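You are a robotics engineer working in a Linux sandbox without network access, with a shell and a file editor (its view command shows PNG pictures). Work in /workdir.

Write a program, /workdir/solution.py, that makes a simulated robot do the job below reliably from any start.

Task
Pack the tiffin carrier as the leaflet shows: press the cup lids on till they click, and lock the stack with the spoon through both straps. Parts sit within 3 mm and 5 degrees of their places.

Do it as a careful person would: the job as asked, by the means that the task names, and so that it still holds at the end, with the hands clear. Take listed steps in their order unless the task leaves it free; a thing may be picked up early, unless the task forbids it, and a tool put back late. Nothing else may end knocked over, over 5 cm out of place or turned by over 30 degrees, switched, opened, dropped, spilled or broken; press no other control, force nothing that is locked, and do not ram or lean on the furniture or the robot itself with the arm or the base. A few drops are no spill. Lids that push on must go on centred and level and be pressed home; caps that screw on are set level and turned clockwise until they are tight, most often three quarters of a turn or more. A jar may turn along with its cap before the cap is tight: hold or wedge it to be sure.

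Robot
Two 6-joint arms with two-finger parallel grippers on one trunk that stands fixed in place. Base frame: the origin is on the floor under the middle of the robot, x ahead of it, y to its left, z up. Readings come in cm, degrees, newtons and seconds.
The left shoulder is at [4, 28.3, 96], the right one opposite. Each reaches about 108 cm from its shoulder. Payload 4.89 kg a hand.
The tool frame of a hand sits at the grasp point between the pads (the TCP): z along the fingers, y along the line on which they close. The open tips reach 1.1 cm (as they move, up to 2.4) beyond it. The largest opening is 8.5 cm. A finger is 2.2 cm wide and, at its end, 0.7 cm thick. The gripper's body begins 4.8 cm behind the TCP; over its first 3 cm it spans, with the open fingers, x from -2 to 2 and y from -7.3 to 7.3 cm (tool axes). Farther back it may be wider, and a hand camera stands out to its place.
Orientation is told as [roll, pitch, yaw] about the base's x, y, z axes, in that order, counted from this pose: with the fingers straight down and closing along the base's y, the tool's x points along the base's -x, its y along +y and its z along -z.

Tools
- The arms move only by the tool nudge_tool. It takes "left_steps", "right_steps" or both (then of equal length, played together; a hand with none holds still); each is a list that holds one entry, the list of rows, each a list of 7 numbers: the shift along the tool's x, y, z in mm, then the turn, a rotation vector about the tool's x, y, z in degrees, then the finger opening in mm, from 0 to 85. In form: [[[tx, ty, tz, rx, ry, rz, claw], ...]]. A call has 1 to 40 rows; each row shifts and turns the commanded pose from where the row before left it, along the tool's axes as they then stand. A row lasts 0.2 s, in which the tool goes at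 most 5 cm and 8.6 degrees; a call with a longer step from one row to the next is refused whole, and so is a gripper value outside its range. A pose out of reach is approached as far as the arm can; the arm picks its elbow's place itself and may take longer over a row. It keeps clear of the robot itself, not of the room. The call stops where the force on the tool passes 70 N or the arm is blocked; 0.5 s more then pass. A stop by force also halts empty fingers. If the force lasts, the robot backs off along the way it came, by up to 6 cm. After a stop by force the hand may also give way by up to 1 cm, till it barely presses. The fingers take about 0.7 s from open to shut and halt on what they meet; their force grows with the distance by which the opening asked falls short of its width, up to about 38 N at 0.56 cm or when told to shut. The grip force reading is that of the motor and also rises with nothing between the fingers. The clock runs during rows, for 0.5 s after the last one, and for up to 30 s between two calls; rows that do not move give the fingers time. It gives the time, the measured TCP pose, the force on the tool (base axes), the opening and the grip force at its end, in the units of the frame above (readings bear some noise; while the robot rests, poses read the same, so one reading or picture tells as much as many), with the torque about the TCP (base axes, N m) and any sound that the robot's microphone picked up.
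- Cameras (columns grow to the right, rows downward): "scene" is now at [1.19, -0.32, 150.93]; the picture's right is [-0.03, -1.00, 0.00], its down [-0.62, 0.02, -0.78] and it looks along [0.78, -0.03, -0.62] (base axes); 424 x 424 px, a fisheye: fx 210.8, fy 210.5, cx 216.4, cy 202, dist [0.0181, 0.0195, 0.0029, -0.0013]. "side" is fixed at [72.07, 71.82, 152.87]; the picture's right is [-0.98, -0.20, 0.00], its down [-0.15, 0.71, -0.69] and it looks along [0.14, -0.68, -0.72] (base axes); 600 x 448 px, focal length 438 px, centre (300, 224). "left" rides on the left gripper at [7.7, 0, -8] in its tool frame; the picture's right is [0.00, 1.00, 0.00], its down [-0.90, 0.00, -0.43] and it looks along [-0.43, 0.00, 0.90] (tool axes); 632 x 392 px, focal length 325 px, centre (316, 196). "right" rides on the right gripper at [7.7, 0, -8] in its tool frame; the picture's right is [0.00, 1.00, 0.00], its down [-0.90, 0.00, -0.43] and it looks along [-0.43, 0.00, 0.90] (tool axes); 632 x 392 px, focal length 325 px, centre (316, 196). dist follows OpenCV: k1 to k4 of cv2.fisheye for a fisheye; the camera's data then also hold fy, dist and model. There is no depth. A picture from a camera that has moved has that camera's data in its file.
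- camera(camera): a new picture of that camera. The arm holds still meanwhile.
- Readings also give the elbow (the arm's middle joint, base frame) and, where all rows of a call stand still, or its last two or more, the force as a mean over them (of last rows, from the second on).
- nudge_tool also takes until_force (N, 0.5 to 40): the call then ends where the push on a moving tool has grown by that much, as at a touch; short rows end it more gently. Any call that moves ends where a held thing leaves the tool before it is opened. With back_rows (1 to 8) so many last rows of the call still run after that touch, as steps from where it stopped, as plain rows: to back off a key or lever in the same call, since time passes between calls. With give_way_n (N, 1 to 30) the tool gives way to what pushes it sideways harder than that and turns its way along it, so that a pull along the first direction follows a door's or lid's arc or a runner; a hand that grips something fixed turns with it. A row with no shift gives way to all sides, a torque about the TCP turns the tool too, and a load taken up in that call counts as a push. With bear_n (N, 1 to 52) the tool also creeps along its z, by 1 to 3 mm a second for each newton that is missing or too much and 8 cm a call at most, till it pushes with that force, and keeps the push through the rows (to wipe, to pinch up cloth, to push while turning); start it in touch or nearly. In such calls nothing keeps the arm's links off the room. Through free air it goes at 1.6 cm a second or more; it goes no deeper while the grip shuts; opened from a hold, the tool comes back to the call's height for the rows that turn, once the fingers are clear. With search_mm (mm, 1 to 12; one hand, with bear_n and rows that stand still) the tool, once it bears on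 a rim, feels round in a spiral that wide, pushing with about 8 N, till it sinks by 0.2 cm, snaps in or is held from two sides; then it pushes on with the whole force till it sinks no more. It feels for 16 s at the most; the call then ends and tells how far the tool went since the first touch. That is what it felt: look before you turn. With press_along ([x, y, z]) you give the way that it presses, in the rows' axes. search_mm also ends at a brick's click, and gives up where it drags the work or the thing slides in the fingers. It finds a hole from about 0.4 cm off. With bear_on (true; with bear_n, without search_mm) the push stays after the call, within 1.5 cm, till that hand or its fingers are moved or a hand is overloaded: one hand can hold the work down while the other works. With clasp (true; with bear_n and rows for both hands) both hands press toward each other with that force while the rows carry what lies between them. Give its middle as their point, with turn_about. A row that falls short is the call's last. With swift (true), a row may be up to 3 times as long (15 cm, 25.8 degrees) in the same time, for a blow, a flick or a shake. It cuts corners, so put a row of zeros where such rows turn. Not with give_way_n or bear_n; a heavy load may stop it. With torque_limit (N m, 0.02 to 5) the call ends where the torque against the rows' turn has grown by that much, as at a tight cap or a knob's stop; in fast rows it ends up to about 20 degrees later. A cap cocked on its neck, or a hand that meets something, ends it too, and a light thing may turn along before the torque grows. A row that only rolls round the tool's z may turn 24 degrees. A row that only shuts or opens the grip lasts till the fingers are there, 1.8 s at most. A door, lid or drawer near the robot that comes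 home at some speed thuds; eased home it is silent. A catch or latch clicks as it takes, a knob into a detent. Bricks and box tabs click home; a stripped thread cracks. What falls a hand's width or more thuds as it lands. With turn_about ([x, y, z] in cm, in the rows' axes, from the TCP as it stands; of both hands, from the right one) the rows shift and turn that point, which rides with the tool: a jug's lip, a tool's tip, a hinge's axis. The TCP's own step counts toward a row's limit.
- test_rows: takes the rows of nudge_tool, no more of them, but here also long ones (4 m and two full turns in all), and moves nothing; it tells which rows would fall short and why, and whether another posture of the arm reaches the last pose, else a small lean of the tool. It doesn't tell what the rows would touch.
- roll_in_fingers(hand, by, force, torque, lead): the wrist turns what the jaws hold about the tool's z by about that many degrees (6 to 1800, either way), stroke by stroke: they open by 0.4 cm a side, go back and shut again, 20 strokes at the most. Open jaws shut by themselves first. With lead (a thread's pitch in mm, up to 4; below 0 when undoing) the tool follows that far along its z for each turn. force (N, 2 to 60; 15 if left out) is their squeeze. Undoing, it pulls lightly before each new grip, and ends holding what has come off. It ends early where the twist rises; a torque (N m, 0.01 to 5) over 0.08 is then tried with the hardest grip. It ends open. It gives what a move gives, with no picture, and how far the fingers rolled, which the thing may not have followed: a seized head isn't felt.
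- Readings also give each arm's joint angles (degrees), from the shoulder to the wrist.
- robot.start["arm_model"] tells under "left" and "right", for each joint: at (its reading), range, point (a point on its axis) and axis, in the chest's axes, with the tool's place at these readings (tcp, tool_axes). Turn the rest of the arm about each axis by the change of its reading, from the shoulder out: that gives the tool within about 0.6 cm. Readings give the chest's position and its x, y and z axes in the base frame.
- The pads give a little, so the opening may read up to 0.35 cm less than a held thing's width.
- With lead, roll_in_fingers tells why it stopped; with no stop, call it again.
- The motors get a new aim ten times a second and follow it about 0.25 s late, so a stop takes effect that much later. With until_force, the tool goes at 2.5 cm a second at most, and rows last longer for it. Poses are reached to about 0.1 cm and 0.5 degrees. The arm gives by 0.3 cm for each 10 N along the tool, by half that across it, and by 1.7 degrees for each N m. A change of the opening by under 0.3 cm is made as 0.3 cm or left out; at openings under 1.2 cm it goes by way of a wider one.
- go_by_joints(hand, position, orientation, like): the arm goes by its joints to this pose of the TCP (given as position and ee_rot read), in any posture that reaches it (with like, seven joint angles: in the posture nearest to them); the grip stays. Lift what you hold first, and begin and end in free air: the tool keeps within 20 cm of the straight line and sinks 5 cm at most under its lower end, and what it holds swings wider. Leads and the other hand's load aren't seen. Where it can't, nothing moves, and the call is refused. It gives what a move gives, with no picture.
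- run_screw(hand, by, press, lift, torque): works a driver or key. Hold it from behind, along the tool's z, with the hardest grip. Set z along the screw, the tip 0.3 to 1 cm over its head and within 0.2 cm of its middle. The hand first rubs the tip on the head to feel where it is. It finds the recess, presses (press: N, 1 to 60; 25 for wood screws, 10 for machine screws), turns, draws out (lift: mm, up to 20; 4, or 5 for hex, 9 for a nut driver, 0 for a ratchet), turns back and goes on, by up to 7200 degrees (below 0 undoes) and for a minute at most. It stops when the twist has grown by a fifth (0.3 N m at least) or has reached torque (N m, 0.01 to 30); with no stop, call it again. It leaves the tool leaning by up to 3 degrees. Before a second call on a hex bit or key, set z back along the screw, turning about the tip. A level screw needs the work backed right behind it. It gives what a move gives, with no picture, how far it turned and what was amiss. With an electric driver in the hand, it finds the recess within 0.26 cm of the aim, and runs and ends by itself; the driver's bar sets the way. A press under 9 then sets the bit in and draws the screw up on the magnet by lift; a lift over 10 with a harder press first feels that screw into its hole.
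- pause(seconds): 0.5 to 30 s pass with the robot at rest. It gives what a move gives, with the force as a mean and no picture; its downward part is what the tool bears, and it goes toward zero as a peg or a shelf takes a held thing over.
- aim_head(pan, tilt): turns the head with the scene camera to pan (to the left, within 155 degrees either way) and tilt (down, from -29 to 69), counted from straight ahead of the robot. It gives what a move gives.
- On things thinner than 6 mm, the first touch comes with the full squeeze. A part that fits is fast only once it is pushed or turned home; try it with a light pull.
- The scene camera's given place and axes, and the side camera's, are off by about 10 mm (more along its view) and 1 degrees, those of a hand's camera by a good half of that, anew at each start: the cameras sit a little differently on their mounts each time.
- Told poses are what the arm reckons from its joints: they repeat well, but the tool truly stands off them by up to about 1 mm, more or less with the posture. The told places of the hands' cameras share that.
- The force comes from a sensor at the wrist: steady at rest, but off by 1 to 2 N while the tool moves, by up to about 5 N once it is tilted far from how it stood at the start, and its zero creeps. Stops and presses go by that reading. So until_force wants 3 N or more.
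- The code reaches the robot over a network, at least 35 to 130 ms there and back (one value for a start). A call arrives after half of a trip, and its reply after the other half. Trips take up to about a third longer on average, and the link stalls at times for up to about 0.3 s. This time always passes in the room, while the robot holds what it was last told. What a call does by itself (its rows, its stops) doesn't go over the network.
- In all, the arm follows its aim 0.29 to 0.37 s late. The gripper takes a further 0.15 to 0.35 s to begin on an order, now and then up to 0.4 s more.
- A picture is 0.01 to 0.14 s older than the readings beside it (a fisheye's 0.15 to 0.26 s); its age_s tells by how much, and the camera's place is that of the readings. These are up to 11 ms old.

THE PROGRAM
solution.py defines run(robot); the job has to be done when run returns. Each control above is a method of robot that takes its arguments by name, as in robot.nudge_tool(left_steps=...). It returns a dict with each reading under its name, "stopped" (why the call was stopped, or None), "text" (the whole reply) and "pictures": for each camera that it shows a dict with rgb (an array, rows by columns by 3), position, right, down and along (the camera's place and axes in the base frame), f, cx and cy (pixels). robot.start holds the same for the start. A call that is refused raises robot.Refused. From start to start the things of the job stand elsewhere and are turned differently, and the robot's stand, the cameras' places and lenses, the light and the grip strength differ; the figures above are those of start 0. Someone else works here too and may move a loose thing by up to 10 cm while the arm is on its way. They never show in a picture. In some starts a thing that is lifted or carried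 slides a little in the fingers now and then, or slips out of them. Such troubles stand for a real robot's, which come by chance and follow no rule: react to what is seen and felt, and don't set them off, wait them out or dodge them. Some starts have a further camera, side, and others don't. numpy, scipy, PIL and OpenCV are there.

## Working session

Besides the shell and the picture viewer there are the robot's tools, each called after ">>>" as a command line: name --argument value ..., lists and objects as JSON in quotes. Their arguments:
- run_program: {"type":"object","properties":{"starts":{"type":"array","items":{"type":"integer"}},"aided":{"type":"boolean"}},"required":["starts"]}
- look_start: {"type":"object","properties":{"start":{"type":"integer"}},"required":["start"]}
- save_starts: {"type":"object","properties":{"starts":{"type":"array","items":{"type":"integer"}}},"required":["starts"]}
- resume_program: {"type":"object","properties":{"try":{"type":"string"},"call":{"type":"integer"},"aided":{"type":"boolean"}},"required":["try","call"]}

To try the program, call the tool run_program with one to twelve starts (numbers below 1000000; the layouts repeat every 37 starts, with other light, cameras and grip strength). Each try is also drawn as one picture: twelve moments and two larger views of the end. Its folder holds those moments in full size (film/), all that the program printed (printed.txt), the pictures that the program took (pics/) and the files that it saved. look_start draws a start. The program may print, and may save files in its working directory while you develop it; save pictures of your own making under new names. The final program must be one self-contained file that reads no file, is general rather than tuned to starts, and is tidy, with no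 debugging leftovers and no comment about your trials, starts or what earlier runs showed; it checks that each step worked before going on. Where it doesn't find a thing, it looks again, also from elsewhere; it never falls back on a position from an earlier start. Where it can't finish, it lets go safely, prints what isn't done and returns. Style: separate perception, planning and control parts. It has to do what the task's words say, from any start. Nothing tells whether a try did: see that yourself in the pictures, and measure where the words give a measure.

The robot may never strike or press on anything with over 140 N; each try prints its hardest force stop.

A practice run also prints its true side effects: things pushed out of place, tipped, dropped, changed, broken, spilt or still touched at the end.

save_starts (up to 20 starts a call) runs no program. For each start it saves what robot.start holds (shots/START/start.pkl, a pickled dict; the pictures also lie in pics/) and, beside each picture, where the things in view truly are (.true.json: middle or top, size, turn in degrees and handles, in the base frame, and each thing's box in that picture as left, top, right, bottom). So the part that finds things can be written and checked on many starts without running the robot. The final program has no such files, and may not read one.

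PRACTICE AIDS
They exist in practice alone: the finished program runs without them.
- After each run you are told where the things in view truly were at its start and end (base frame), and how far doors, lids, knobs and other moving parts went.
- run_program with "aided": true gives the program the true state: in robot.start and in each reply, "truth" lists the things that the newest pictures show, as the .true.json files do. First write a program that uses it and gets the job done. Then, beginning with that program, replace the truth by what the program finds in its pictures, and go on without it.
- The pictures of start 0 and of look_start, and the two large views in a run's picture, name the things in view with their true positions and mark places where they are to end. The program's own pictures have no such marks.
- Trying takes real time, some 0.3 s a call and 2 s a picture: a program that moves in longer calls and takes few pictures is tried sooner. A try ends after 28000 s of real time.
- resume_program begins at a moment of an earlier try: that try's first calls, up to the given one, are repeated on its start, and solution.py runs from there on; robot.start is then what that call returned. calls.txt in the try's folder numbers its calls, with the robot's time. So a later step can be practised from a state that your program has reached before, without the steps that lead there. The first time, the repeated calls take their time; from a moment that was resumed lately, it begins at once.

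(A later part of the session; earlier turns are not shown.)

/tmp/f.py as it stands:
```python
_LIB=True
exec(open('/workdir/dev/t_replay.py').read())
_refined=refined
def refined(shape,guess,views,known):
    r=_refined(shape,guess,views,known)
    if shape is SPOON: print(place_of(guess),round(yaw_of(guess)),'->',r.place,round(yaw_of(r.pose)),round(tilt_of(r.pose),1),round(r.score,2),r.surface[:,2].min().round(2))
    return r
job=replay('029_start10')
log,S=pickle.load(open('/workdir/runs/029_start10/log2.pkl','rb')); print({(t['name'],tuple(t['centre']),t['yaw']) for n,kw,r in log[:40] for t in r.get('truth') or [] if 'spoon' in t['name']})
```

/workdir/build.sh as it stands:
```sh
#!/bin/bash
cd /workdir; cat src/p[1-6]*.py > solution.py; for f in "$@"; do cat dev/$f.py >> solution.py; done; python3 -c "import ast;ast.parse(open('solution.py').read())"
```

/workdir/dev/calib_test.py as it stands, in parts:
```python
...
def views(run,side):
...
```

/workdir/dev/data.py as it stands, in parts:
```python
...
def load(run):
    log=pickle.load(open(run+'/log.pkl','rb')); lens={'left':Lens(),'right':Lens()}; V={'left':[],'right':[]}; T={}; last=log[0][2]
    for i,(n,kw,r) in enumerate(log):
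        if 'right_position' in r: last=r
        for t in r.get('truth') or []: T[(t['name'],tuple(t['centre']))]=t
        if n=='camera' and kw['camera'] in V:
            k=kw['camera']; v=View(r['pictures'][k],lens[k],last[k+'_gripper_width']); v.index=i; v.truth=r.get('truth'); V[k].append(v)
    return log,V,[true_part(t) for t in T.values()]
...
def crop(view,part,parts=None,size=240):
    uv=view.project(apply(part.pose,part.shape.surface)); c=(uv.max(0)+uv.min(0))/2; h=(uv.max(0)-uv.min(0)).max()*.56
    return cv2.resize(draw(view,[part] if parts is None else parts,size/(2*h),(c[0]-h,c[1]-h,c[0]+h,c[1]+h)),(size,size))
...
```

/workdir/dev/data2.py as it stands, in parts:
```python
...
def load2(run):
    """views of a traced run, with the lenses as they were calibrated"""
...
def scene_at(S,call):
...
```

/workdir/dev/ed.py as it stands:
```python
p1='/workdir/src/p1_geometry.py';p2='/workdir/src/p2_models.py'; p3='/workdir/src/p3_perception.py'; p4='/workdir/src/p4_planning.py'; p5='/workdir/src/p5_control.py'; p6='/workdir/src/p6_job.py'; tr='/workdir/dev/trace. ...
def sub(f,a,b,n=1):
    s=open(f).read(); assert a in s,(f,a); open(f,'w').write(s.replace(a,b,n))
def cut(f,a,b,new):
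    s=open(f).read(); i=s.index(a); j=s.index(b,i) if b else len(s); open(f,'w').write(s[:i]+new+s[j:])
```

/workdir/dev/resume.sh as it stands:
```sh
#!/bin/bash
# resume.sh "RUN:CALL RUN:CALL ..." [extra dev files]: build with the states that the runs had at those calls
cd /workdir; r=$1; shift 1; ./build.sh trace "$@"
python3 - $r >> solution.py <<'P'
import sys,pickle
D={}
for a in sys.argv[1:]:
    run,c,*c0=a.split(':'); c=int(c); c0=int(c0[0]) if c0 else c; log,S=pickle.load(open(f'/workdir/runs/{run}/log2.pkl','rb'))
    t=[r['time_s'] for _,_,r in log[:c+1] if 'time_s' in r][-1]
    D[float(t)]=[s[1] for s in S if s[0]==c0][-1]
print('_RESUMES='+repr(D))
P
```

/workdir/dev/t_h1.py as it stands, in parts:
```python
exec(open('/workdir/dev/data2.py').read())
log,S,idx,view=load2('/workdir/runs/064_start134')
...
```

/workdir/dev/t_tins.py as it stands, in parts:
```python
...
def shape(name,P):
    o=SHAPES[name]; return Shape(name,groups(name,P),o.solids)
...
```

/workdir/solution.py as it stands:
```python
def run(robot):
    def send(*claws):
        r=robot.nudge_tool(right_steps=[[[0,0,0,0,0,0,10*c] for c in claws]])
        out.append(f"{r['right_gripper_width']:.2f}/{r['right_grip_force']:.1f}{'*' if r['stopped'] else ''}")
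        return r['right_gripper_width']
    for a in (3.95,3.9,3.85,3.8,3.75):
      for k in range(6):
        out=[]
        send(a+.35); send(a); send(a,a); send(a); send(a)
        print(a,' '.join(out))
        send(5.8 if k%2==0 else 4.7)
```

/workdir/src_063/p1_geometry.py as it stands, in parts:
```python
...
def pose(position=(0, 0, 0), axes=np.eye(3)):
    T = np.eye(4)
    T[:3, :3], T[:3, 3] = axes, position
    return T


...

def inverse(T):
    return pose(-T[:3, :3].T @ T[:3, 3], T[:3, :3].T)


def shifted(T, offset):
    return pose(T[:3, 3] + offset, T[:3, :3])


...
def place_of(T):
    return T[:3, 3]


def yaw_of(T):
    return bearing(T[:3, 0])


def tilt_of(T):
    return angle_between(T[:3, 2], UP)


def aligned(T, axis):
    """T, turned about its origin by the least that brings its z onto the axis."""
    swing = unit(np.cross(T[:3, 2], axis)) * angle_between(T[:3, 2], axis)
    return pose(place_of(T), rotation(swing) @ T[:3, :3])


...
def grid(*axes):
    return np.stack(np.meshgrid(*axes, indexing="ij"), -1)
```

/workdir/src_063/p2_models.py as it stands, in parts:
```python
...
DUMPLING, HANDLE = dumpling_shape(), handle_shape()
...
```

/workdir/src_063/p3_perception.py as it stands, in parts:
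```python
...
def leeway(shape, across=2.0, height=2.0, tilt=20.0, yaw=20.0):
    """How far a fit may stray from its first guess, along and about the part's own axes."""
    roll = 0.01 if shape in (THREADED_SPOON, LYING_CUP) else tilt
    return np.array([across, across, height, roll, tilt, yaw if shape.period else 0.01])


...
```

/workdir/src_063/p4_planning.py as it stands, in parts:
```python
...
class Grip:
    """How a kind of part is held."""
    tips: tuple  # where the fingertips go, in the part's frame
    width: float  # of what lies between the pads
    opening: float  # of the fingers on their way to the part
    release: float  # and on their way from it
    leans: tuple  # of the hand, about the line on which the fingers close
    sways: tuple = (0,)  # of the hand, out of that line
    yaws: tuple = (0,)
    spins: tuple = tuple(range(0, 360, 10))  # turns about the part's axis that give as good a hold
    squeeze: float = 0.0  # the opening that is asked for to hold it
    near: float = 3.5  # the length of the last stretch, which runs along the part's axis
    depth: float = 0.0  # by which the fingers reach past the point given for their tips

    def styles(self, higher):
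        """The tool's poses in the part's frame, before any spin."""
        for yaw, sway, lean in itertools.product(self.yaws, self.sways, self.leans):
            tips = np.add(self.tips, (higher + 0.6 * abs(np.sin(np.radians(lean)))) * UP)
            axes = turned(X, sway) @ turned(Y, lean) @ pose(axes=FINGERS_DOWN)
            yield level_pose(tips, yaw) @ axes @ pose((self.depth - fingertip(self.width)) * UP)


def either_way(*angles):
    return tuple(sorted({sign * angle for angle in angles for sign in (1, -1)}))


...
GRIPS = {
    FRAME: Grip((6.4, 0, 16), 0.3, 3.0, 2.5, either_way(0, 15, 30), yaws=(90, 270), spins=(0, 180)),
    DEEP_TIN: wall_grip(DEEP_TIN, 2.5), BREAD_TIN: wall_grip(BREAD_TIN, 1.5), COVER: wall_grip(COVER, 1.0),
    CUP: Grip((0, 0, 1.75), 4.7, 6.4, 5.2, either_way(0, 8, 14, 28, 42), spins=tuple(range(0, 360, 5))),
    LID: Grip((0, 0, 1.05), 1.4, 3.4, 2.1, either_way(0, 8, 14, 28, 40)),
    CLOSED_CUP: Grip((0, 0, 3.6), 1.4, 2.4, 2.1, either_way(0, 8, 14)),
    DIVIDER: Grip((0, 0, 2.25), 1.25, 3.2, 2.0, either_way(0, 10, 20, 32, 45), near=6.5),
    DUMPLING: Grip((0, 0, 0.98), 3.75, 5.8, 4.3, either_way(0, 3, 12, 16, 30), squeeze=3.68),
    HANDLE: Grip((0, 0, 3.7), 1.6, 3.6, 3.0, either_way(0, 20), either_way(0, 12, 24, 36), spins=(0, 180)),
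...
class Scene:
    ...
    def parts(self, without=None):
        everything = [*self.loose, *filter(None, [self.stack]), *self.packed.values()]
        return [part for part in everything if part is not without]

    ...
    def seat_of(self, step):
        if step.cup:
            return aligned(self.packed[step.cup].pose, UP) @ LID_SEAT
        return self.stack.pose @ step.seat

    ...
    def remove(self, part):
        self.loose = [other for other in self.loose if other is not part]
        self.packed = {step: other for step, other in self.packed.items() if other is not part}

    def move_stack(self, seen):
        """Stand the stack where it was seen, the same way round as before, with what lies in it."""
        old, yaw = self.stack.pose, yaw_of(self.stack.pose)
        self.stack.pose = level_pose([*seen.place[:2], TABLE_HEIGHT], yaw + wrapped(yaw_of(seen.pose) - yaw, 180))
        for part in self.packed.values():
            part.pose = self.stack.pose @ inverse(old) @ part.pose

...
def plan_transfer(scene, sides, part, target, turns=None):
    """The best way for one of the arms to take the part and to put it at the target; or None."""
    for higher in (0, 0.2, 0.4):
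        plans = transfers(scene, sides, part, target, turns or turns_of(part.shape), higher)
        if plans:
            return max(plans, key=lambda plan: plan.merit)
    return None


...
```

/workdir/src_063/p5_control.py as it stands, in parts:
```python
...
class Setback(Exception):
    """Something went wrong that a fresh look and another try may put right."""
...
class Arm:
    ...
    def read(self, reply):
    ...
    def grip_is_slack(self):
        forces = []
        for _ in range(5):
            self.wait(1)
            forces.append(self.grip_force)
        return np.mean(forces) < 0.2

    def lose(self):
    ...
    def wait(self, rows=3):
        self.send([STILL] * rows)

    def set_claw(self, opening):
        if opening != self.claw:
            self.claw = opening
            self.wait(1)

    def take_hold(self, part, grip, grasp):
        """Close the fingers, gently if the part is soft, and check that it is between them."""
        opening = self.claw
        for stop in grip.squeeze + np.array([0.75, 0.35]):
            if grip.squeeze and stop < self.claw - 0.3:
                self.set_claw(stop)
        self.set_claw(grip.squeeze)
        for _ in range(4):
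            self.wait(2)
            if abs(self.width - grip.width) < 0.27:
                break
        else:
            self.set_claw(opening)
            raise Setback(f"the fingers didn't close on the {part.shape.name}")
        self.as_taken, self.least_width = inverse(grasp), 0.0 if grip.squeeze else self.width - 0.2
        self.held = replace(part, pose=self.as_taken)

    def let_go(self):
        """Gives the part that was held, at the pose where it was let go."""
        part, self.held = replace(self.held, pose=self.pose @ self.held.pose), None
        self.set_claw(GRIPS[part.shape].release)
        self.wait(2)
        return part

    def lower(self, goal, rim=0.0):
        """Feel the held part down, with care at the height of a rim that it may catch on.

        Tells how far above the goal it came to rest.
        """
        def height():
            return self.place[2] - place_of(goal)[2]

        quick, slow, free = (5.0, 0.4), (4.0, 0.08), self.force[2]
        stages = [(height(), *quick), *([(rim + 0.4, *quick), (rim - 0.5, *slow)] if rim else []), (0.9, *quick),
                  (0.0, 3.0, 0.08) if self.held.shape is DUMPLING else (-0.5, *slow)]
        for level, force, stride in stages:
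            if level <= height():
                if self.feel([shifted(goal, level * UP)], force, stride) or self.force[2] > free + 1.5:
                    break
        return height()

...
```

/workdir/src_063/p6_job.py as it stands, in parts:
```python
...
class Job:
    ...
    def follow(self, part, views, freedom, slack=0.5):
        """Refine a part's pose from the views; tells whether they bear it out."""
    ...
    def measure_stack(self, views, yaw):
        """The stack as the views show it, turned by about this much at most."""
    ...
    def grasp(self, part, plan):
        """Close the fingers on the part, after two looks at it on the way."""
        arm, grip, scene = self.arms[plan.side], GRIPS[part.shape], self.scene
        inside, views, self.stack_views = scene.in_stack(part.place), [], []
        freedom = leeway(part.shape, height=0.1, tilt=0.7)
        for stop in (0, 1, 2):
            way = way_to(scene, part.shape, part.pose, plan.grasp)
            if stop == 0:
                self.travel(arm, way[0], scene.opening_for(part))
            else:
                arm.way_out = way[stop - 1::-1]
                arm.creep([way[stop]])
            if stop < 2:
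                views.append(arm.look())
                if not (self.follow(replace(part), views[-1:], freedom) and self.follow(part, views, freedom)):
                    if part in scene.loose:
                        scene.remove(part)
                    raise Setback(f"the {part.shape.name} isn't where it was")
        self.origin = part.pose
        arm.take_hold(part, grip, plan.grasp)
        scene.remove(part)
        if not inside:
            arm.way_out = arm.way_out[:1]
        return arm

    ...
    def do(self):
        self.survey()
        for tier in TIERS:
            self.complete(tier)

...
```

```bash
cd /workdir && cp -r src src_066 && cat > /tmp/e.py <<'E'
exec(open('/workdir/dev/ed.py').read())
sub(p1,'''def inverse(T):
    return pose(-T[:3, :3].T @ T[:3, 3], T[:3, :3].T)
''','''def inverse(T):
    return np.linalg.inv(T)
''')
sub(p5,"self.force[2] > free + 1.5","self.force[2] > free + 2.5")
sub(p5,"return np.mean(forces) < 0.2\n","return np.mean(forces) < 0.25\n")
cut(p5,"    def take_hold(","    def let_go(",'''    def close_firmly(self, width):
        """Shut the fingers. Tells whether they have halted on something of this width."""
        self.set_claw(0.0)
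        for _ in range(4):
            self.wait(2)
            if abs(self.width - width) < 0.27:
                return True
        return False

    def close_softly(self, width):
        """Close the fingers by degrees till they just press on a soft part. Tells whether they do."""
        for opening in width - 0.07 * np.arange(7):
            if self.claw > opening + 1.1:
                self.set_claw(opening + 0.75)
            self.set_claw(opening + 0.35)
            self.set_claw(opening)
            if not self.grip_is_slack():
                return True
        return False

    def take_hold(self, part, grasp):
        """Close the fingers and check that the part is between them."""
        opening, soft = self.claw, part.shape is DUMPLING
        if not (self.close_softly if soft else self.close_firmly)(GRIPS[part.shape].width):
            self.set_claw(opening)
            raise Setback(f"the fingers didn't close on the {part.shape.name}")
        self.as_taken, self.least_width = inverse(grasp), 0.0 if soft else self.width - 0.2
        self.held = replace(part, pose=self.as_taken)

''')
sub(p6,"arm.take_hold(part, grip, plan.grasp)","arm.take_hold(part, plan.grasp)")
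sub(p6,"arm, grip, scene = self.arms[plan.side], GRIPS[part.shape], self.scene","arm, scene = self.arms[plan.side], self.scene")
sub(p4,"    squeeze: float = 0.0  # the opening that is asked for to hold it\n","    raises: tuple = (0, 0.2, 0.4)  # by which it may be held higher where there is no room\n")
sub(p4,"Grip((0, 0, 0.98), 3.75, 5.8, 4.3, either_way(0, 3, 12, 16, 30), squeeze=3.68)","Grip((0, 0, 0.98), 3.8, 5.8, 4.3, either_way(0, 3, 12, 16, 30), raises=(0, 0.2, 0.4, 1.0))")
sub(p4,"for higher in (0, 0.2, 0.4):","for higher in GRIPS[part.shape].raises:")
E
python3 /tmp/e.py; grep -n "squeeze" src/*; ./build.sh; cat dev/data.py; cat dev/tr.sh; grep -n "SEAT\|isn't\|stock" runs/064_start134/out.txt | tail -22 | cut -c1-220; grep -n "SEAT dump\|isn't\|stock\|Setback" runs/064_start133/out.txt | tail -32 | cut -c1-200
```

```text
import sys,pickle,time,glob,re; sys.path.insert(0,'/workdir')
import numpy as np
for f in ('p1_geometry','p2_models','p3_perception','p4_planning'): exec(compile(open(f'/workdir/src/{f}.py').read(),f,'exec'))
np.set_printoptions(precision=2,suppress=True,linewidth=200)
SH={'tiffin frame':FRAME,'locking spoon':SPOON,'relish cup lid':LID,'tiffin cover':COVER,'tiffin divider':DIVIDER,'fried dumpling':DUMPLING,'deep tiffin tin':DEEP_TIN,'flatbread tin':BREAD_TIN,'relish cup':CUP,'tiffin handle':HANDLE}
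def true_part(t):
    s=SH[t['name']]; c=np.array(t['centre'],float); c[2]-=t['size'][2]/2
    if s is SPOON: c[2]+=.5
    if s is DIVIDER: c=c-1.35*heading(t['yaw']+90)
    p=Part(s,level_pose(c,t['yaw'])); p.tilt=t['tilt']; p.centre=np.array(t['centre']); return p
def load(run):
    log=pickle.load(open(run+'/log.pkl','rb')); lens={'left':Lens(),'right':Lens()}; V={'left':[],'right':[]}; T={}; last=log[0][2]
    for i,(n,kw,r) in enumerate(log):
        if 'right_position' in r: last=r
        for t in r.get('truth') or []: T[(t['name'],tuple(t['centre']))]=t
        if n=='camera' and kw['camera'] in V:
            k=kw['camera']; v=View(r['pictures'][k],lens[k],last[k+'_gripper_width']); v.index=i; v.truth=r.get('truth'); V[k].append(v)
    return log,V,[true_part(t) for t in T.values()]
def draw(view,parts,scale=1,box=None,others=True,gain=None):
    im=view.rgb[:,:,::-1]; 
    x0,y0,x1,y1=box or (0,0,632,392)
    im=cv2.warpAffine(im,np.float32([[scale,0,(-x0+.5)*scale-.5],[0,scale,(-y0+.5)*scale-.5]]),(int((x1-x0)*scale),int((y1-y0)*scale)),flags=cv2.INTER_CUBIC)
    im=np.uint8(np.clip(im/(gain or np.percentile(im,99.5)),0,1)**.8*255).copy()
    for p in parts:
        ch=visible_samples(p,view,[q for q in parts if q is not p] if others else [])
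        P=edge_points(moved(p.pose,p.shape.edges[ch]),place_of(view.camera))
        for u,v in (view.project(P)-[x0,y0]+.5)*scale-.5: cv2.circle(im,(int(round(u)),int(round(v))),1 if scale>2 else 0,(0,255,0),-1)
    return im
def crop(view,part,parts=None,size=240):
    uv=view.project(apply(part.pose,part.shape.surface)); c=(uv.max(0)+uv.min(0))/2; h=(uv.max(0)-uv.min(0)).max()*.56
    return cv2.resize(draw(view,[part] if parts is None else parts,size/(2*h),(c[0]-h,c[1]-h,c[0]+h,c[1]+h)),(size,size))
def d6(T): return np.r_[place_of(T),rotation_vector(T[:3,:3])]
def true_lens(W,P):
    """lens from the true heights of flat parts, without the pads"""
    calibrate_by_pads(W); lens=W[0].lens
    flat=[p for p in P if p.tilt<1 and p.shape in (CUP,LID,DEEP_TIN,BREAD_TIN,COVER,FRAME)]
    flat=[p for p in flat if fit(p,W,leeway(p.shape)).score>.3]
    for it,spread in enumerate([.3,.2,.15,.1,.06,.06,.06]):
        N=np.eye(6)*.1; g=np.zeros(6)
        for p in flat:
            for v in W:
                ch=visible_samples(p,v)
                if ch.sum()<8: continue
                m=match_edges(v,moved(p.pose,p.shape.edges[ch]),spread); J=m.jacobian(v.camera); N+=J.T*m.weights@J*10; g+=J.T*m.weights@m.offsets*10
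        lens.correction=nudged(lens.correction,-np.linalg.solve(N,g))
    for v in W: v.mask_fingers()
RUNS=sorted(glob.glob('/workdir/runs/017*'))+sorted(glob.glob('/workdir/runs/018*'))
#!/bin/bash
awk -v a=$2 -v b=$3 '{ if (match($0,/^\[[0-9]+\]/)) n=substr($0,2,RLENGTH-2)+0; if (n>=a && n<=b) print }' /workdir/runs/$1/out.txt | grep -vE "stock|stack 1${4:+|$4}" | sed -E 's/ +/ /g; s/the force on the tool changed.*(snap)/\1/' | cut -c1-140
284:Setback: the handle isn't where it was.
286:[853]   SEAT handle s0.47 off [ 0.05 -0.35  1.97] tilt 3.2 yaw -3.4 misfit 5.62 true [ 0.8  -0.2   1.95] 0
289:[866]   stock
292:Setback: the handle isn't where it was.
294:[876]   SEAT handle s0.47 off [ 0.05 -0.36  1.94] tilt 3.4 yaw -3.6 misfit 5.59 true [ 0.8  -0.2   1.95] 0
297:[889]   stock
300:Setback: the handle isn't where it was.
302:[899]   SEAT handle s0.48 off [ 0.07 -0.35  1.91] tilt 3.2 yaw -3.6 misfit 5.50 true [ 0.8  -0.2   1.95] 0
305:[912]   stock
308:Setback: the handle isn't where it was.
310:[922]   SEAT handle s0.49 off [ 0.07 -0.35  1.92] tilt 3.2 yaw -3.6 misfit 5.52 true [ 0.8  -0.2   1.95] 0
313:[935]   stock
316:Setback: the handle isn't where it was.
318:[945]   SEAT handle s0.48 off [ 0.07 -0.34  1.92] tilt 3.6 yaw -3.7 misfit 5.57 true [ 0.8  -0.2   1.95] 0
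321:[958]   stock
324:Setback: the handle isn't where it was.
326:[971]   SEAT handle s0.48 off [ 0.07 -0.36  1.91] tilt 3.5 yaw -3.6 misfit 5.50 true [ 0.8  -0.2   1.95] 0
329:[986]   stock
332:Setback: the handle isn't where it was.
334:[996]   SEAT handle s0.47 off [ 0.07 -0.35  1.94] tilt 3.7 yaw -3.5 misfit 5.60 true [ 0.8  -0.2   1.95] 0
337:[1011]   stock
340:Setback: the handle isn't where it was.
204:[580]   stock
207:Setback: the dumpling isn't where it was.
210:[591]   SEAT dumpling 1 s0.49 off [-0.07  0.18 -0.  ] tilt 0.0 yaw -0.0 misfit 0.64 true [ 0.01  0.3  -0.1 ] 0
211:[591]   SEAT dumpling 2 s0.37 off [-0.12  0.9  -0.  ] tilt 0.0 yaw 0.0 misfit 3.03 true [-0.09  1.    0.  ] 102
214:[601]   stock
217:Setback: the dumpling isn't where it was.
220:[609]   SEAT dumpling 1 s0.53 off [-0.07  0.19 -0.  ] tilt 0.0 yaw -0.0 misfit 0.67 true [ 0.01  0.3  -0.1 ] 0
221:[609]   SEAT dumpling 2 s0.41 off [-0.13  0.93 -0.  ] tilt 0.0 yaw 0.0 misfit 3.15 true [-0.09  1.    0.  ] 102
224:[619]   stock
227:Setback: the dumpling isn't where it was.
230:[630]   SEAT dumpling 1 s0.53 off [-0.1  0.2 -0. ] tilt 0.0 yaw -0.0 misfit 0.75 true [-0.13  0.35 -0.1 ] 0
231:[630]   SEAT dumpling 2 s0.38 off [-0.12  0.89 -0.  ] tilt 0.0 yaw 0.0 misfit 3.00 true [-0.14  1.15  0.  ] 102
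234:[640]   stock
237:Setback: the hand touched something.
240:[653]   SEAT dumpling 1 s0.52 off [-0.16  0.28 -0.  ] tilt 0.0 yaw 0.0 misfit 1.08 true [-0.1   0.45 -0.1 ] 0
241:[653]   SEAT dumpling 2 s0.41 off [-0.13  0.89 -0.  ] tilt 0.0 yaw 0.0 misfit 2.98 true [-0.04  1.05  0.  ] 102
244:[663]   stock
247:Setback: the dumpling isn't where it was.
250:[671]   SEAT dumpling 1 s0.55 off [-0.15  0.28 -0.  ] tilt 0.0 yaw 0.0 misfit 1.05 true [-0.1   0.45 -0.1 ] 0
251:[671]   SEAT dumpling 2 s0.39 off [-0.11  0.88 -0.  ] tilt 0.0 yaw 0.0 misfit 2.94 true [-0.04  1.05  0.  ] 102
254:[681]   stock
264:[710]   SEAT dumpling 2 s0.36 off [-0.12  0.88 -0.  ] tilt 0.0 yaw 0.0 misfit 2.97 true [-0.04  1.05  0.  ] 102
265:[710]   SEAT dumpling 1 s0.52 off [ 0.    0.01 -0.  ] tilt 0.0 yaw 0.0 misfit 0.04 true [ 0.02  0.16 -0.1 ] 0
266:[710]   stock
269:Setback: the dumpling isn't where it was.
272:[721]   SEAT dumpling 2 s0.41 off [-0.07  0.85 -0.  ] tilt 0.0 yaw -0.0 misfit 2.85 true [-0.09  1.1   0.  ] 102
273:[721]   SEAT dumpling 1 s0.54 off [-0.02  0.03 -0.  ] tilt 0.0 yaw 0.0 misfit 0.12 true [-0.01  0.21 -0.1 ] 0
276:[731]   stock
279:Setback: the dumpling isn't where it was.
282:[739]   SEAT dumpling 2 s0.37 off [-0.09  0.85 -0.  ] tilt 0.0 yaw -0.0 misfit 2.85 true [-0.09  1.1   0.  ] 102
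283:[739]   SEAT dumpling 1 s0.55 off [-0.01  0.02 -0.  ] tilt 0.0 yaw 0.0 misfit 0.08 true [-0.01  0.21 -0.1 ] 0
286:[749]   stock
```

```bash
cd /workdir && cat > dev/t_wide.py <<'E'
exec(open('/workdir/dev/data2.py').read())
run='/workdir/runs/'+sys.argv[1]; call=int(sys.argv[2])
log,S,idx,view=load2(run)
c=[s[0] for s in S if s[0]>=call][0]; sc=scene_at(S,c)
V=[view(i) for i in idx if i<=call][-3:]
for st,p in sc.packed.items():
    t0=time.time(); res=[]
    for off in grid(*[(-0.7,0,0.7)]*2,(-0.5,0.,0.5)).reshape(-1,3):
        q=fit(replace(p,pose=shifted(aligned(p.pose,UP),off)),V,leeway(p.shape),sc.parts(without=p),0.5); res.append((q.score,place_of(inverse(sc.seat_of(st))@q.pose),tilt_of(q.pose),off))
    res.sort(key=lambda r:-r[0]); print(st.name,p.score,time.time()-t0)
    for r in res[:12]: print('  %.2f'%r[0],r[1],'%.1f'%r[2],r[3])
E
OMP_NUM_THREADS=1 python3 dev/t_wide.py 064_start134 853; dev/tr.sh 064_start134 700 790
```

```text
handle 0.467748812066592 0.5613939762115479
  0.49 [ 0.05 -0.36  2.04] 2.6 [ 0.   0.7 -0.5]
  0.48 [ 0.05 -0.34  2.08] 4.2 [-0.7  0.7  0. ]
  0.48 [ 0.04 -0.35  2.05] 2.7 [0.  0.7 0.5]
  0.48 [ 0.04 -0.34  2.12] 4.4 [-0.7  0.7  0.5]
  0.48 [ 0.05 -0.36  2.03] 2.7 [0.  0.  0.5]
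  0.48 [ 0.05 -0.36  1.96] 3.5 [-0.7  0.  -0.5]
  0.48 [ 0.05 -0.36  2.01] 2.7 [ 0.   0.  -0.5]
  0.48 [ 0.05 -0.36  2.04] 2.7 [0.  0.7 0. ]
  0.48 [ 0.05 -0.36  2.03] 2.7 [0. 0. 0.]
  0.48 [ 0.05 -0.34  2.05] 4.1 [-0.7  0.7 -0.5]
  0.47 [ 0.05 -0.34  2.06] 4.2 [-0.7  0.   0.5]
  0.47 [ 0.05 -0.35  2.01] 3.9 [-0.7  0.   0. ]
[704] held handle s0.60 tilt 0.3/1 err [ 0.06 -0.05 0.04] yaw -0.3 moved [ 0.05 0. 0. -0. 0. 0.26]
[707] held handle s0.63 tilt 0.3/0 err [ 0.09 -0.05 0.11] yaw -0.7 moved [-0. -0. 0. -0. 0. 0.04]
[707] stack 2 stack s0.50 tilt 0.0/0 err [ 0.09 -0.19 -0.01] yaw 0.3
[710] lowered 1.98 miss [ 0.05 -0.06 1.98] F [-0.5 -0.1 0.3] w 1.67
[712] held handle s0.57 tilt 0.2/0 err [ 0.04 -0.06 0.11] yaw -0.6 moved [ 0. 0.01 -0. -0. 0. -0.01]
[715] lowered 1.99 miss [-0.01 0.04 1.99] F [ 0.1 -0.4 0.3] w 1.67
[717] held handle s0.57 tilt 0.3/1 err [ 0.06 -0.04 0.07] yaw -0.6 moved [-0. 0. 0. -0. 0. 0.04]
[721] lowered 0.93 miss [-0.04 -0.03 0.93] F [ 0.75 0.27 -0.56] w 1.67
[723] held handle s0.58 tilt 0.3/0 err [ 0.09 -0.02 0.05] yaw -0.6 moved [-0.01 -0. -0. -0. 0. 0.18]
[726] lowered 2.00 miss [0.01 0.02 2. ] F [ 0.3 -0.7 0.2] w 1.67
[728] held handle s0.60 tilt 0.3/0 err [ 0.03 -0. 0.12] yaw -0.5 moved [ 0.01 -0. -0. -0. 0. -0.09]
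[731] lowered 1.54 miss [-0.02 -0.01 1.54] F [ 0.37 -1.04 0.3 ] w 1.67
[733] held handle s0.63 tilt 0.3/1 err [ 0.02 -0.06 0.08] yaw -0.6 moved [ 0. 0. -0. -0. 0. 0.01]
[736] lowered 1.54 miss [-0.08 0.05 1.54] F [-1.88 0.78 1.98] w 1.67
[738] held handle s0.60 tilt 0.2/0 err [ 0.01 -0.07 0.01] yaw -0.6 moved [ 0. -0. -0. -0. 0. 0.01]
[741] lowered 1.95 miss [-0.01 0.03 1.95] F [-0.2 0.1 0.1] w 1.67
[743] held handle s0.59 tilt 0.0/1 err [ 0.08 -0.04 0.06] yaw 0.1 moved [-0. 0. -0. -0. 0. -0.05]
[746] lowered 1.54 miss [-0.02 0.04 1.54] F [-1.02 -0.54 1.16] w 1.67
[748] held handle s0.60 tilt 0.1/1 err [ 0.02 -0.06 0.07] yaw 0.1 moved [-0.01 0. -0. -0. 0. -0. ]
[751] lowered 1.97 miss [0.04 0.09 1.97] F [0.3 0.2 0.3] w 1.67
[753] held handle s0.60 tilt 0.3/1 err [0.08 0.04 0.02] yaw 0.0 moved [-0.02 -0.01 -0.02 -0. 0. 0.08]
[756] lowered 1.52 miss [-0.03 -0.04 1.52] F [-0.58 0.19 1.09] w 1.67
[758] held handle s0.38 tilt 1.4/0 err [ 0.1 0.43 -0.59] yaw 0.1 moved [-0.32 0.02 -0.39 -0. -0. 0.01]
[761] lowered 0.33 miss [-0.05 0.07 0.33] F [0.8 0.1 0.9] w 1.67
[772] stack 3 stack s0.50 tilt 0.0/0 err [ 0.17 -0.1 0.22] yaw 6.6
[772] SEAT handle s0.46 off [ 0.04 -0.34 1.91] tilt 3.0 yaw -6.2 misfit 5.52 true [ 0.8 -0.2 1.95] 0
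[772] PICK handle [70.44 -8.88 92.46] right slant 0 merit 1.65 t=1089 sim=1696
[775] follow 1 False handle s0.46 tilt 3.0/0 err [0.04 0.62 0.01] yaw -0.6 raw s0.41 z 92.42 t 3.0
Setback: the handle isn't where it was.
[782] stack 3 stack s0.50 tilt 0.0/0 err [ 0.17 -0.07 0.19] yaw 4.1
[782] SEAT handle s0.49 off [ 0.06 -0.36 1.92] tilt 3.1 yaw -3.7 misfit 5.51 true [ 0.8 -0.2 1.95] 0
[782] look over [ 70.24 -9.23 104.04] []
```

```bash
cd /workdir && cat > /tmp/v.py <<'E'
exec(open('/workdir/dev/data2.py').read())
run='/workdir/runs/064_start134'; call=853
log,S,idx,view=load2(run)
c=[s[0] for s in S if s[0]>=call][0]; sc=scene_at(S,c)
V=[view(i) for i in idx if i<=call][-3:]
p=sc.packed[CROWN]; t=[q for q in V[0].truth if q.shape is HANDLE][0]
print(p.place,t.place,yaw_of(p.pose),yaw_of(t.pose),sc.stack.place,[q.place for q in V[0].truth if q.shape is FRAME])
q=fit(t,V,leeway(HANDLE),sc.parts(without=p),0.3); print(q.score,q.place)
q0=fit(t,V,[.001]*6,sc.parts(without=p),0.1); print(q0.score)
rows=[np.hstack([crop(v,p,[x],420) for v in V]) for x in (p,t)]
cv2.imwrite('/workdir/pics/m1.png',np.vstack(rows))
E
OMP_NUM_THREADS=1 python3 /tmp/v.py
```

```text
[70.43 -8.86 92.52] [70.4  -9.5  92.45] -89.60507550647992 90.999999999909 [70.78 -8.79 74.  ] [array([70.6 , -8.7 , 73.95])]
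0.717635629007758 [70.44 -9.54 92.56]
0.6218871527132024
```

View /workdir/pics/m1.png

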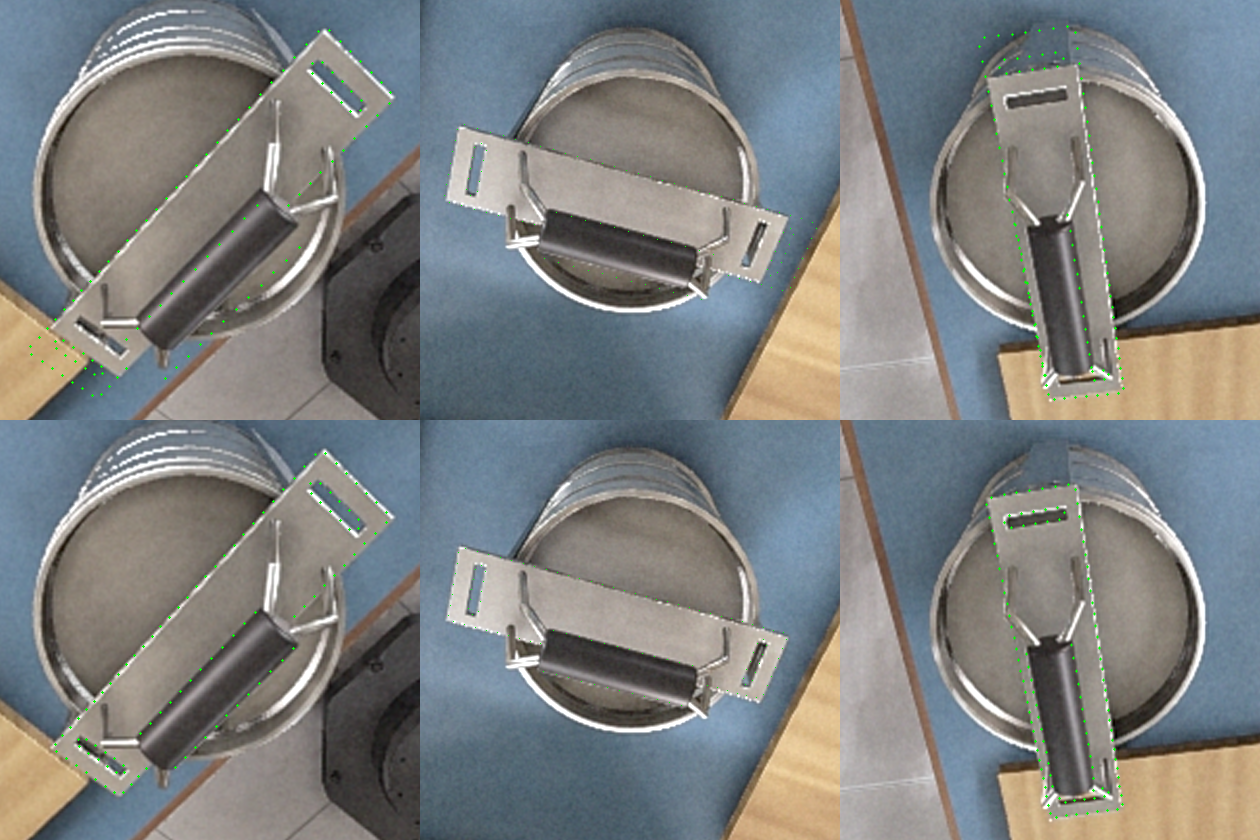

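```bash
cd /workdir && cat > /tmp/e.py <<'E'
exec(open('/workdir/dev/ed.py').read())
sub(p6,'''                if not (self.follow(replace(part), views[-1:], freedom) and self.follow(part, views, freedom)):
                    if part in scene.loose:
                        scene.remove(part)
                    raise Setback(f"the {part.shape.name} isn't where it was")
''','''                seen = self.follow(replace(part), views[-1:], freedom) and self.follow(part, views, freedom)
                if not seen and inside:  # little of it shows in there, so go by the stack
                    scene.move_stack(self.measure_stack(views, yaw=0.1))
                elif not seen:
                    scene.remove(part)
                    raise Setback(f"the {part.shape.name} isn't where it was")
''')
E
python3 /tmp/e.py; grep -n "stock\|PICK" runs/064_start134/out.txt | sed -n '1,200p' | awk -F'[][]' '$2>380 && $2<710' | cut -c1-100; grep -n "stock\|PICK\|Setback" runs/064_start133/out.txt | awk -F'[][]' '($2>370 && $2<520)' | cut -c1-100
```

```text
123:[389]   stock
124:[389]   stock
125:[389] PICK deep tin [87.55 14.16 75.6 ] left slant 0 merit 1.67 t=676 sim=926
134:[422]   stock
135:[422]   stock
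136:[422] PICK divider [ 84.54 -49.08  75.6 ] right slant 0 merit 1.68 t=710 sim=1000
143:[452]   stock
144:[452] PICK divider [ 84.3  -49.02  75.57] right slant 0 merit 1.68 t=736 sim=1058
153:[483]   stock
154:[483] PICK dumpling [ 70.   -53.06  75.6 ] right slant 12 merit 0.36 t=773 sim=1130
165:[515]   stock
166:[515] PICK dumpling [ 80.89 -34.13  75.6 ] right slant 12 merit 0.40 t=811 sim=1200
177:[561]   stock
178:[561] PICK dumpling [ 80.95 -27.34  75.6 ] right slant 12 merit 0.40 t=851 sim=1279
189:[592]   stock
190:[592] PICK dumpling [ 80.93 -34.22  75.59] right slant 3 merit 0.31 t=889 sim=1349
202:[624]   stock
203:[624]   stock
204:[624] PICK flatbread tin [89.76 32.61 75.6 ] left slant 0 merit 1.68 t=930 sim=1421
215:[660]   stock
216:[660]   stock
217:[660] PICK cover [69.38 36.68 75.6 ] left slant 0 merit 1.23 t=978 sim=1494
226:[690]   stock
227:[690]   stock
228:[690] PICK handle [ 87.52 -32.91  76.4 ] right slant 0 merit 1.65 t=1012 sim=1561
118:[381]   stock
119:[381] PICK dumpling [ 69.91 -31.88  75.6 ] right slant 12 merit 0.35 t=640 sim=892
129:[413]   stock
130:[413] PICK dumpling [ 76.65 -16.29  74.  ] right slant 12 merit 0.40 t=677 sim=958
144:[463]   stock
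145:[463] PICK dumpling [84.04 -4.07 80.46] right slant 12 merit -0.08 t=725 sim=1043
154:[484]   stock
155:[484] PICK dumpling [84.16 -3.97 80.55] right slant 12 merit -0.10 t=752 sim=1088
164:[505]   stock
165:[505] PICK dumpling [84.2  -3.9  80.55] right slant 12 merit -0.17 t=776 sim=1131
```

```bash
cd /workdir && dev/resume.sh "064_start133:463 064_start134:483" && echo ok
```

```text
ok
```

>>> resume_program --try "064_start133" --call 463 --aided true

```text
start 133: the program ran to its end; ended at 1542 s after 234 calls; force stops 0; side effects: none; picture: runs/066_start133/film.png
truly, at the start (base frame, cm): tiffin frame middle [92.9, -6.8, 83.2], turned 105.0 degrees; deep tiffin tin middle [75.6, 5.9, 78.6], turned -108.0 degrees; tiffin cover middle [73.5, 34.3, 76.4], turned 109.0 degrees; flatbread tin middle [94.2, 29.9, 77.4], turned -111.0 degrees; relish cup middle [71.2, -49.0, 77.1], turned -179.0 degrees; tiffin divider middle [82.9, -56.4, 76.5], turned 154.0 degrees; fried dumpling middle [76.6, -16.3, 75.9], turned -6.0 degrees; relish cup middle [70.0, -21.9, 76.4], turned 28.0 degrees; deep tiffin tin middle [90.7, 10.9, 78.6], turned 91.0 degrees; fried dumpling middle [69.9, -31.8, 77.4], turned -174.0 degrees; tiffin handle middle [92.5, -31.5, 79.1], turned -90.0 degrees; relish cup middle [71.0, -42.1, 77.1], turned 90.0 degrees; fried dumpling middle [85.9, -39.6, 77.4], turned 170.0 degrees; locking spoon middle [98.3, -35.0, 76.7], turned -90.0 degrees; relish cup lid middle [97.2, -52.5, 76.7], turned -139.0 degrees; relish cup lid middle [78.0, -30.6, 76.7], turned -60.0 degrees
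truly, at the end (base frame, cm): tiffin frame middle [81.6, -7.0, 83.2], turned 92.0 degrees; deep tiffin tin middle [81.7, -7.1, 77.4], turned 170.0 degrees; tiffin cover middle [81.6, -7.1, 89.5], turned 81.0 degrees; flatbread tin middle [81.6, -7.0, 87.2], turned -120.0 degrees; relish cup middle [84.7, -6.9, 76.4], turned -113.0 degrees; tiffin divider middle [83.0, -7.1, 82.2], turned -89.0 degrees; fried dumpling middle [83.2, -4.0, 82.3], turned 121.0 degrees; relish cup middle [80.0, -4.5, 76.4], turned -95.0 degrees; deep tiffin tin middle [81.6, -7.0, 82.9], turned 92.0 degrees; fried dumpling middle [83.4, -9.8, 82.2], turned 128.0 degrees; tiffin handle middle [81.6, -7.1, 93.3], turned 93.0 degrees; relish cup middle [80.2, -9.8, 76.4], turned 172.0 degrees; fried dumpling middle [78.3, -7.1, 82.2], turned -177.0 degrees; locking spoon middle [81.8, -9.4, 90.9], turned -87.0 degrees; relish cup lid middle [80.2, -9.8, 78.6], turned 84.0 degrees; relish cup lid middle [84.7, -6.9, 78.6], turned -22.0 degrees
The carrier is packed and locked.
```

```bash
cd /workdir && dev/tr.sh 066_start133 0 140; cat dev/calls.py; python3 - <<'E'
import pickle
log,S=pickle.load(open('/workdir/runs/066_start133/log2.pkl','rb'))
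out=[]
for i,(n,kw,r) in enumerate(log[:130]):
    if n=='nudge_tool' and 'right_steps' in kw:
        c=kw['right_steps'][0][-1][6]
        if 30<c<47: out.append(f"{i}:{c/10:.2f}>{r['right_gripper_width']:.2f}/{r['right_grip_force']:.1f}{'*' if r['stopped'] else ''}")
print(' '.join(out))
E
```

```text
[7] stack 3 stack s0.57 tilt 0.0/0 err [ 0.04 -0.05 0.11] yaw 0.1
[7] SEAT divider s0.62 off [ 0.02 0.04 -0.05] tilt 0.5 yaw 0.8 misfit 0.18 true [-0. 0.05 0. ] 0
[7] SEAT dumpling 1 s0.47 off [ 0.01 0.04 -0. ] tilt 0.0 yaw -0.0 misfit 0.13 true [ 0.03 0. -0.1 ] 0
[7] SEAT dumpling 2 s0.39 off [-0.07 0.88 -0. ] tilt 0.0 yaw 0.0 misfit 2.95 true [-0.11 0.91 0. ] 102
[7] PICK dumpling [84.01 -4.09 80.55] right slant 12 merit -0.06 t=10 sim=1054
[11] follow 1 False dumpling s0.28 tilt 0.0/102 err [-0.08 -0.08 0.05] raw s0.26 z 80.52 t 0.0
[11] stack 2 stack s0.51 tilt 0.0/0 err [ 0.09 -0.1 0.05] yaw 0.1
[14] REPLY stopped in row 1 (right hand): the held thing left the tool; the commanded pose is now the measured one 
[15] REPLY stopped in row 1 (right hand): the held thing left the tool; the commanded pose is now the measured one 
[23] held dumpling s0.50 tilt 0.1/102 err [-0.07 -0.17 0.03] moved [ 0. 0. -0. 0. -0. 0.]
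[27] held dumpling s0.48 tilt 0.1/102 err [-0.08 -0.22 0.14] moved [-0. -0. 0. -0. 0. -0.]
[27] stack 2 stack s0.52 tilt 0.0/0 err [ 0.11 -0.1 0.05] yaw 1.1
[30] lowered 0.04 miss [-0.01 -0.02 0.04] F [ 0.86 -1.41 -0.39] w 3.84
[40] stack 3 stack s0.56 tilt 0.0/0 err [ 0.15 -0.04 0.1 ] yaw 0.2
[40] SEAT divider s0.62 off [ 0.13 0.06 -0.06] tilt 1.1 yaw -1.1 misfit 0.49 true [0.13 0.25 0. ] 0
[40] SEAT dumpling 1 s0.48 off [-0.01 0.04 -0. ] tilt 0.0 yaw -0.0 misfit 0.15 true [ 0.01 0.15 -0.1 ] 0
[40] SEAT dumpling 2 s0.45 off [-0.12 0.03 -0. ] tilt 0.0 yaw -0.0 misfit 0.42 true [-0.08 0.15 0. ] 102
[40] PICK dumpling [ 85.9 -39.65 75.6 ] right slant 0 merit 0.29 t=61 sim=1124
[45] follow 2 True dumpling s0.54 tilt 0.0/0 err [-0.06 -0.03 -0. ] raw s0.54 z 75.57 t 0.0
[59] held dumpling s0.48 tilt 0.3/1 err [ 0.01 -0.03 0.11] moved [ 0. 0. -0. 0. 0. 0.]
[62] held dumpling s0.54 tilt 0.2/1 err [ 0. -0.05 0.11] moved [ 0. -0. 0. -0. 0. -0.]
[62] stack 2 stack s0.55 tilt 0.0/0 err [ 0.12 -0.04 0.13] yaw 0.2
[65] lowered 0.05 miss [-0.04 -0.02 0.05] F [ 0.48 -0.91 1.32] w 3.84
[75] stack 3 stack s0.58 tilt 0.0/0 err [ 0.11 -0.05 0.1 ] yaw 0.4
[75] SEAT divider s0.62 off [ 0.11 0.06 -0.06] tilt 0.6 yaw -1.4 misfit 0.42 true [0.13 0.15 0. ] 0
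[75] SEAT dumpling 1 s0.49 off [-0. 0.02 -0. ] tilt 0.0 yaw -0.0 misfit 0.07 true [ 0. 0.05 -0.1 ] 0
[75] SEAT dumpling 2 s0.43 off [-0.12 0.03 -0. ] tilt 0.0 yaw -0.0 misfit 0.41 true [-0.08 0.15 0. ] 102
[75] SEAT dumpling 3 s0.48 off [-0.07 0.04 -0. ] tilt 0.0 yaw 0.0 misfit 0.26 true [-0.01 0.1 -0.1 ] 0
[75] PICK flatbread tin [94.24 29.86 75.6 ] left slant 0 merit 1.59 t=105 sim=1195
[82] follow 2 True flatbread tin s0.66 tilt 0.0/0 err [ 0.02 -0.03 0. ] raw s0.70 z 75.67 t 0.2
[90] held flatbread tin s0.59 tilt 0.1/0 err [-0.04 -0.01 0.01] moved [ 0.02 0. 0. -0. 0. 0.22]
[93] held flatbread tin s0.60 tilt 0.4/0 err [-0. -0.06 0.03] moved [ 0. -0. 0. -0. 0. 0.01]
[93] stack 2 stack s0.63 tilt 0.0/0 err [ 0.01 -0.07 0.25] yaw 0.4
[96] lowered 0.03 miss [ 0.05 -0. 0.03] F [ 0.8 -0.4 0.4] w 0.4
[109] stack 3 stack s0.54 tilt 0.0/0 err [ 0.01 -0.12 0.23] yaw 0.9
[109] SEAT flatbread tin s0.73 off [-0.04 0. 0.18] tilt 0.0 yaw -0.0 misfit 0.36 true [0. 0.1 0. ] 0
[109] PICK cover [73.42 33.96 75.5 ] left slant 0 merit 1.15 t=153 sim=1262
[114] follow 2 True cover s0.63 tilt 15.2/15 err [-0.12 -0.34 0.09] raw s0.63 z 75.49 t 15.2
[122] held cover s0.73 tilt 1.8/1 err [-0.04 0.02 0.02] moved [ 0.04 -0.02 0. -1.16 -1.19 -0.01]
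[125] held cover s0.72 tilt 0.2/1 err [-0.02 0.01 0.06] moved [-0. 0.01 0. 0. -0. 0.02]
[125] stack 2 stack s0.64 tilt 0.0/0 err [-0. -0.08 0.28] yaw 0.9
[128] lowered 0.14 miss [0. 0.03 0.14] F [ 0.4 -0.5 1.5] w 0.43
import sys,pickle
log,S=pickle.load(open(f'/workdir/runs/{sys.argv[1]}/log2.pkl','rb'))
for rg in sys.argv[2:]:
    a,b=map(int,rg.split('-'))
    for i in range(a,min(b+1,len(log))):
        n,kw,r=log[i]
        if n=='nudge_tool':
            s='right' if 'right_steps' in kw else 'left'; rows=kw[s+'_steps'][0]
            print(i,s[0],len(rows),'uf',kw.get('until_force'),'claw %.1f'%rows[-1][6],'t',r['time_s'],r[s+'_position'],r[s+'_ee_rot'],'F',r.get(s+'_mean force',r[s+'_wrist_force']),'T',r[s+'_torque'],'w',r[s+'_gripper_width'],'gf',r[s+'_grip_force'],(r['stopped'] or '')[8:70],r.get('heard',''))
        elif n=='camera': print(i,'camera')
    print()
8:4.60>4.65/0.1 10:4.60>4.65/0.0 12:4.60>4.65/0.0 13:4.15>4.12/0.0 14:3.80>4.77/0.0* 15:3.80>3.88/1.5* 16:3.80>3.84/1.3 17:3.80>3.84/0.5 18:3.80>3.84/0.9 19:3.80>3.84/0.6 20:3.80>3.84/0.7 21:3.80>3.84/0.7 22:3.80>3.84/0.2 24:3.80>3.84/0.8 25:3.80>3.84/0.9 26:3.80>3.84/0.8 28:3.80>3.84/0.9 29:3.80>3.84/0.7 30:3.80>3.84/1.3 31:4.30>4.31/0.1 32:4.30>4.31/0.1 33:4.30>4.31/0.1 34:4.30>4.31/0.0 47:4.55>4.59/0.0 48:4.15>4.19/0.0 49:3.80>3.84/0.9 50:3.80>3.84/0.8 51:3.80>3.84/0.7 52:3.80>3.84/0.7 53:3.80>3.84/0.9 54:3.80>3.84/0.7 55:3.80>3.84/0.5 56:3.80>3.84/0.6 57:3.80>3.84/0.5 58:3.80>3.84/0.0 60:3.80>3.84/0.6 61:3.80>3.84/0.2 63:3.80>3.84/0.4 64:3.80>3.84/0.9 65:3.80>3.84/0.6 66:4.30>4.31/0.1 67:4.30>4.31/0.0 68:4.30>4.31/0.1 69:4.30>4.31/0.0
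```

```bash
cd /workdir && ./build.sh trace && cp -r src src_067
```

```text
(no output)
```

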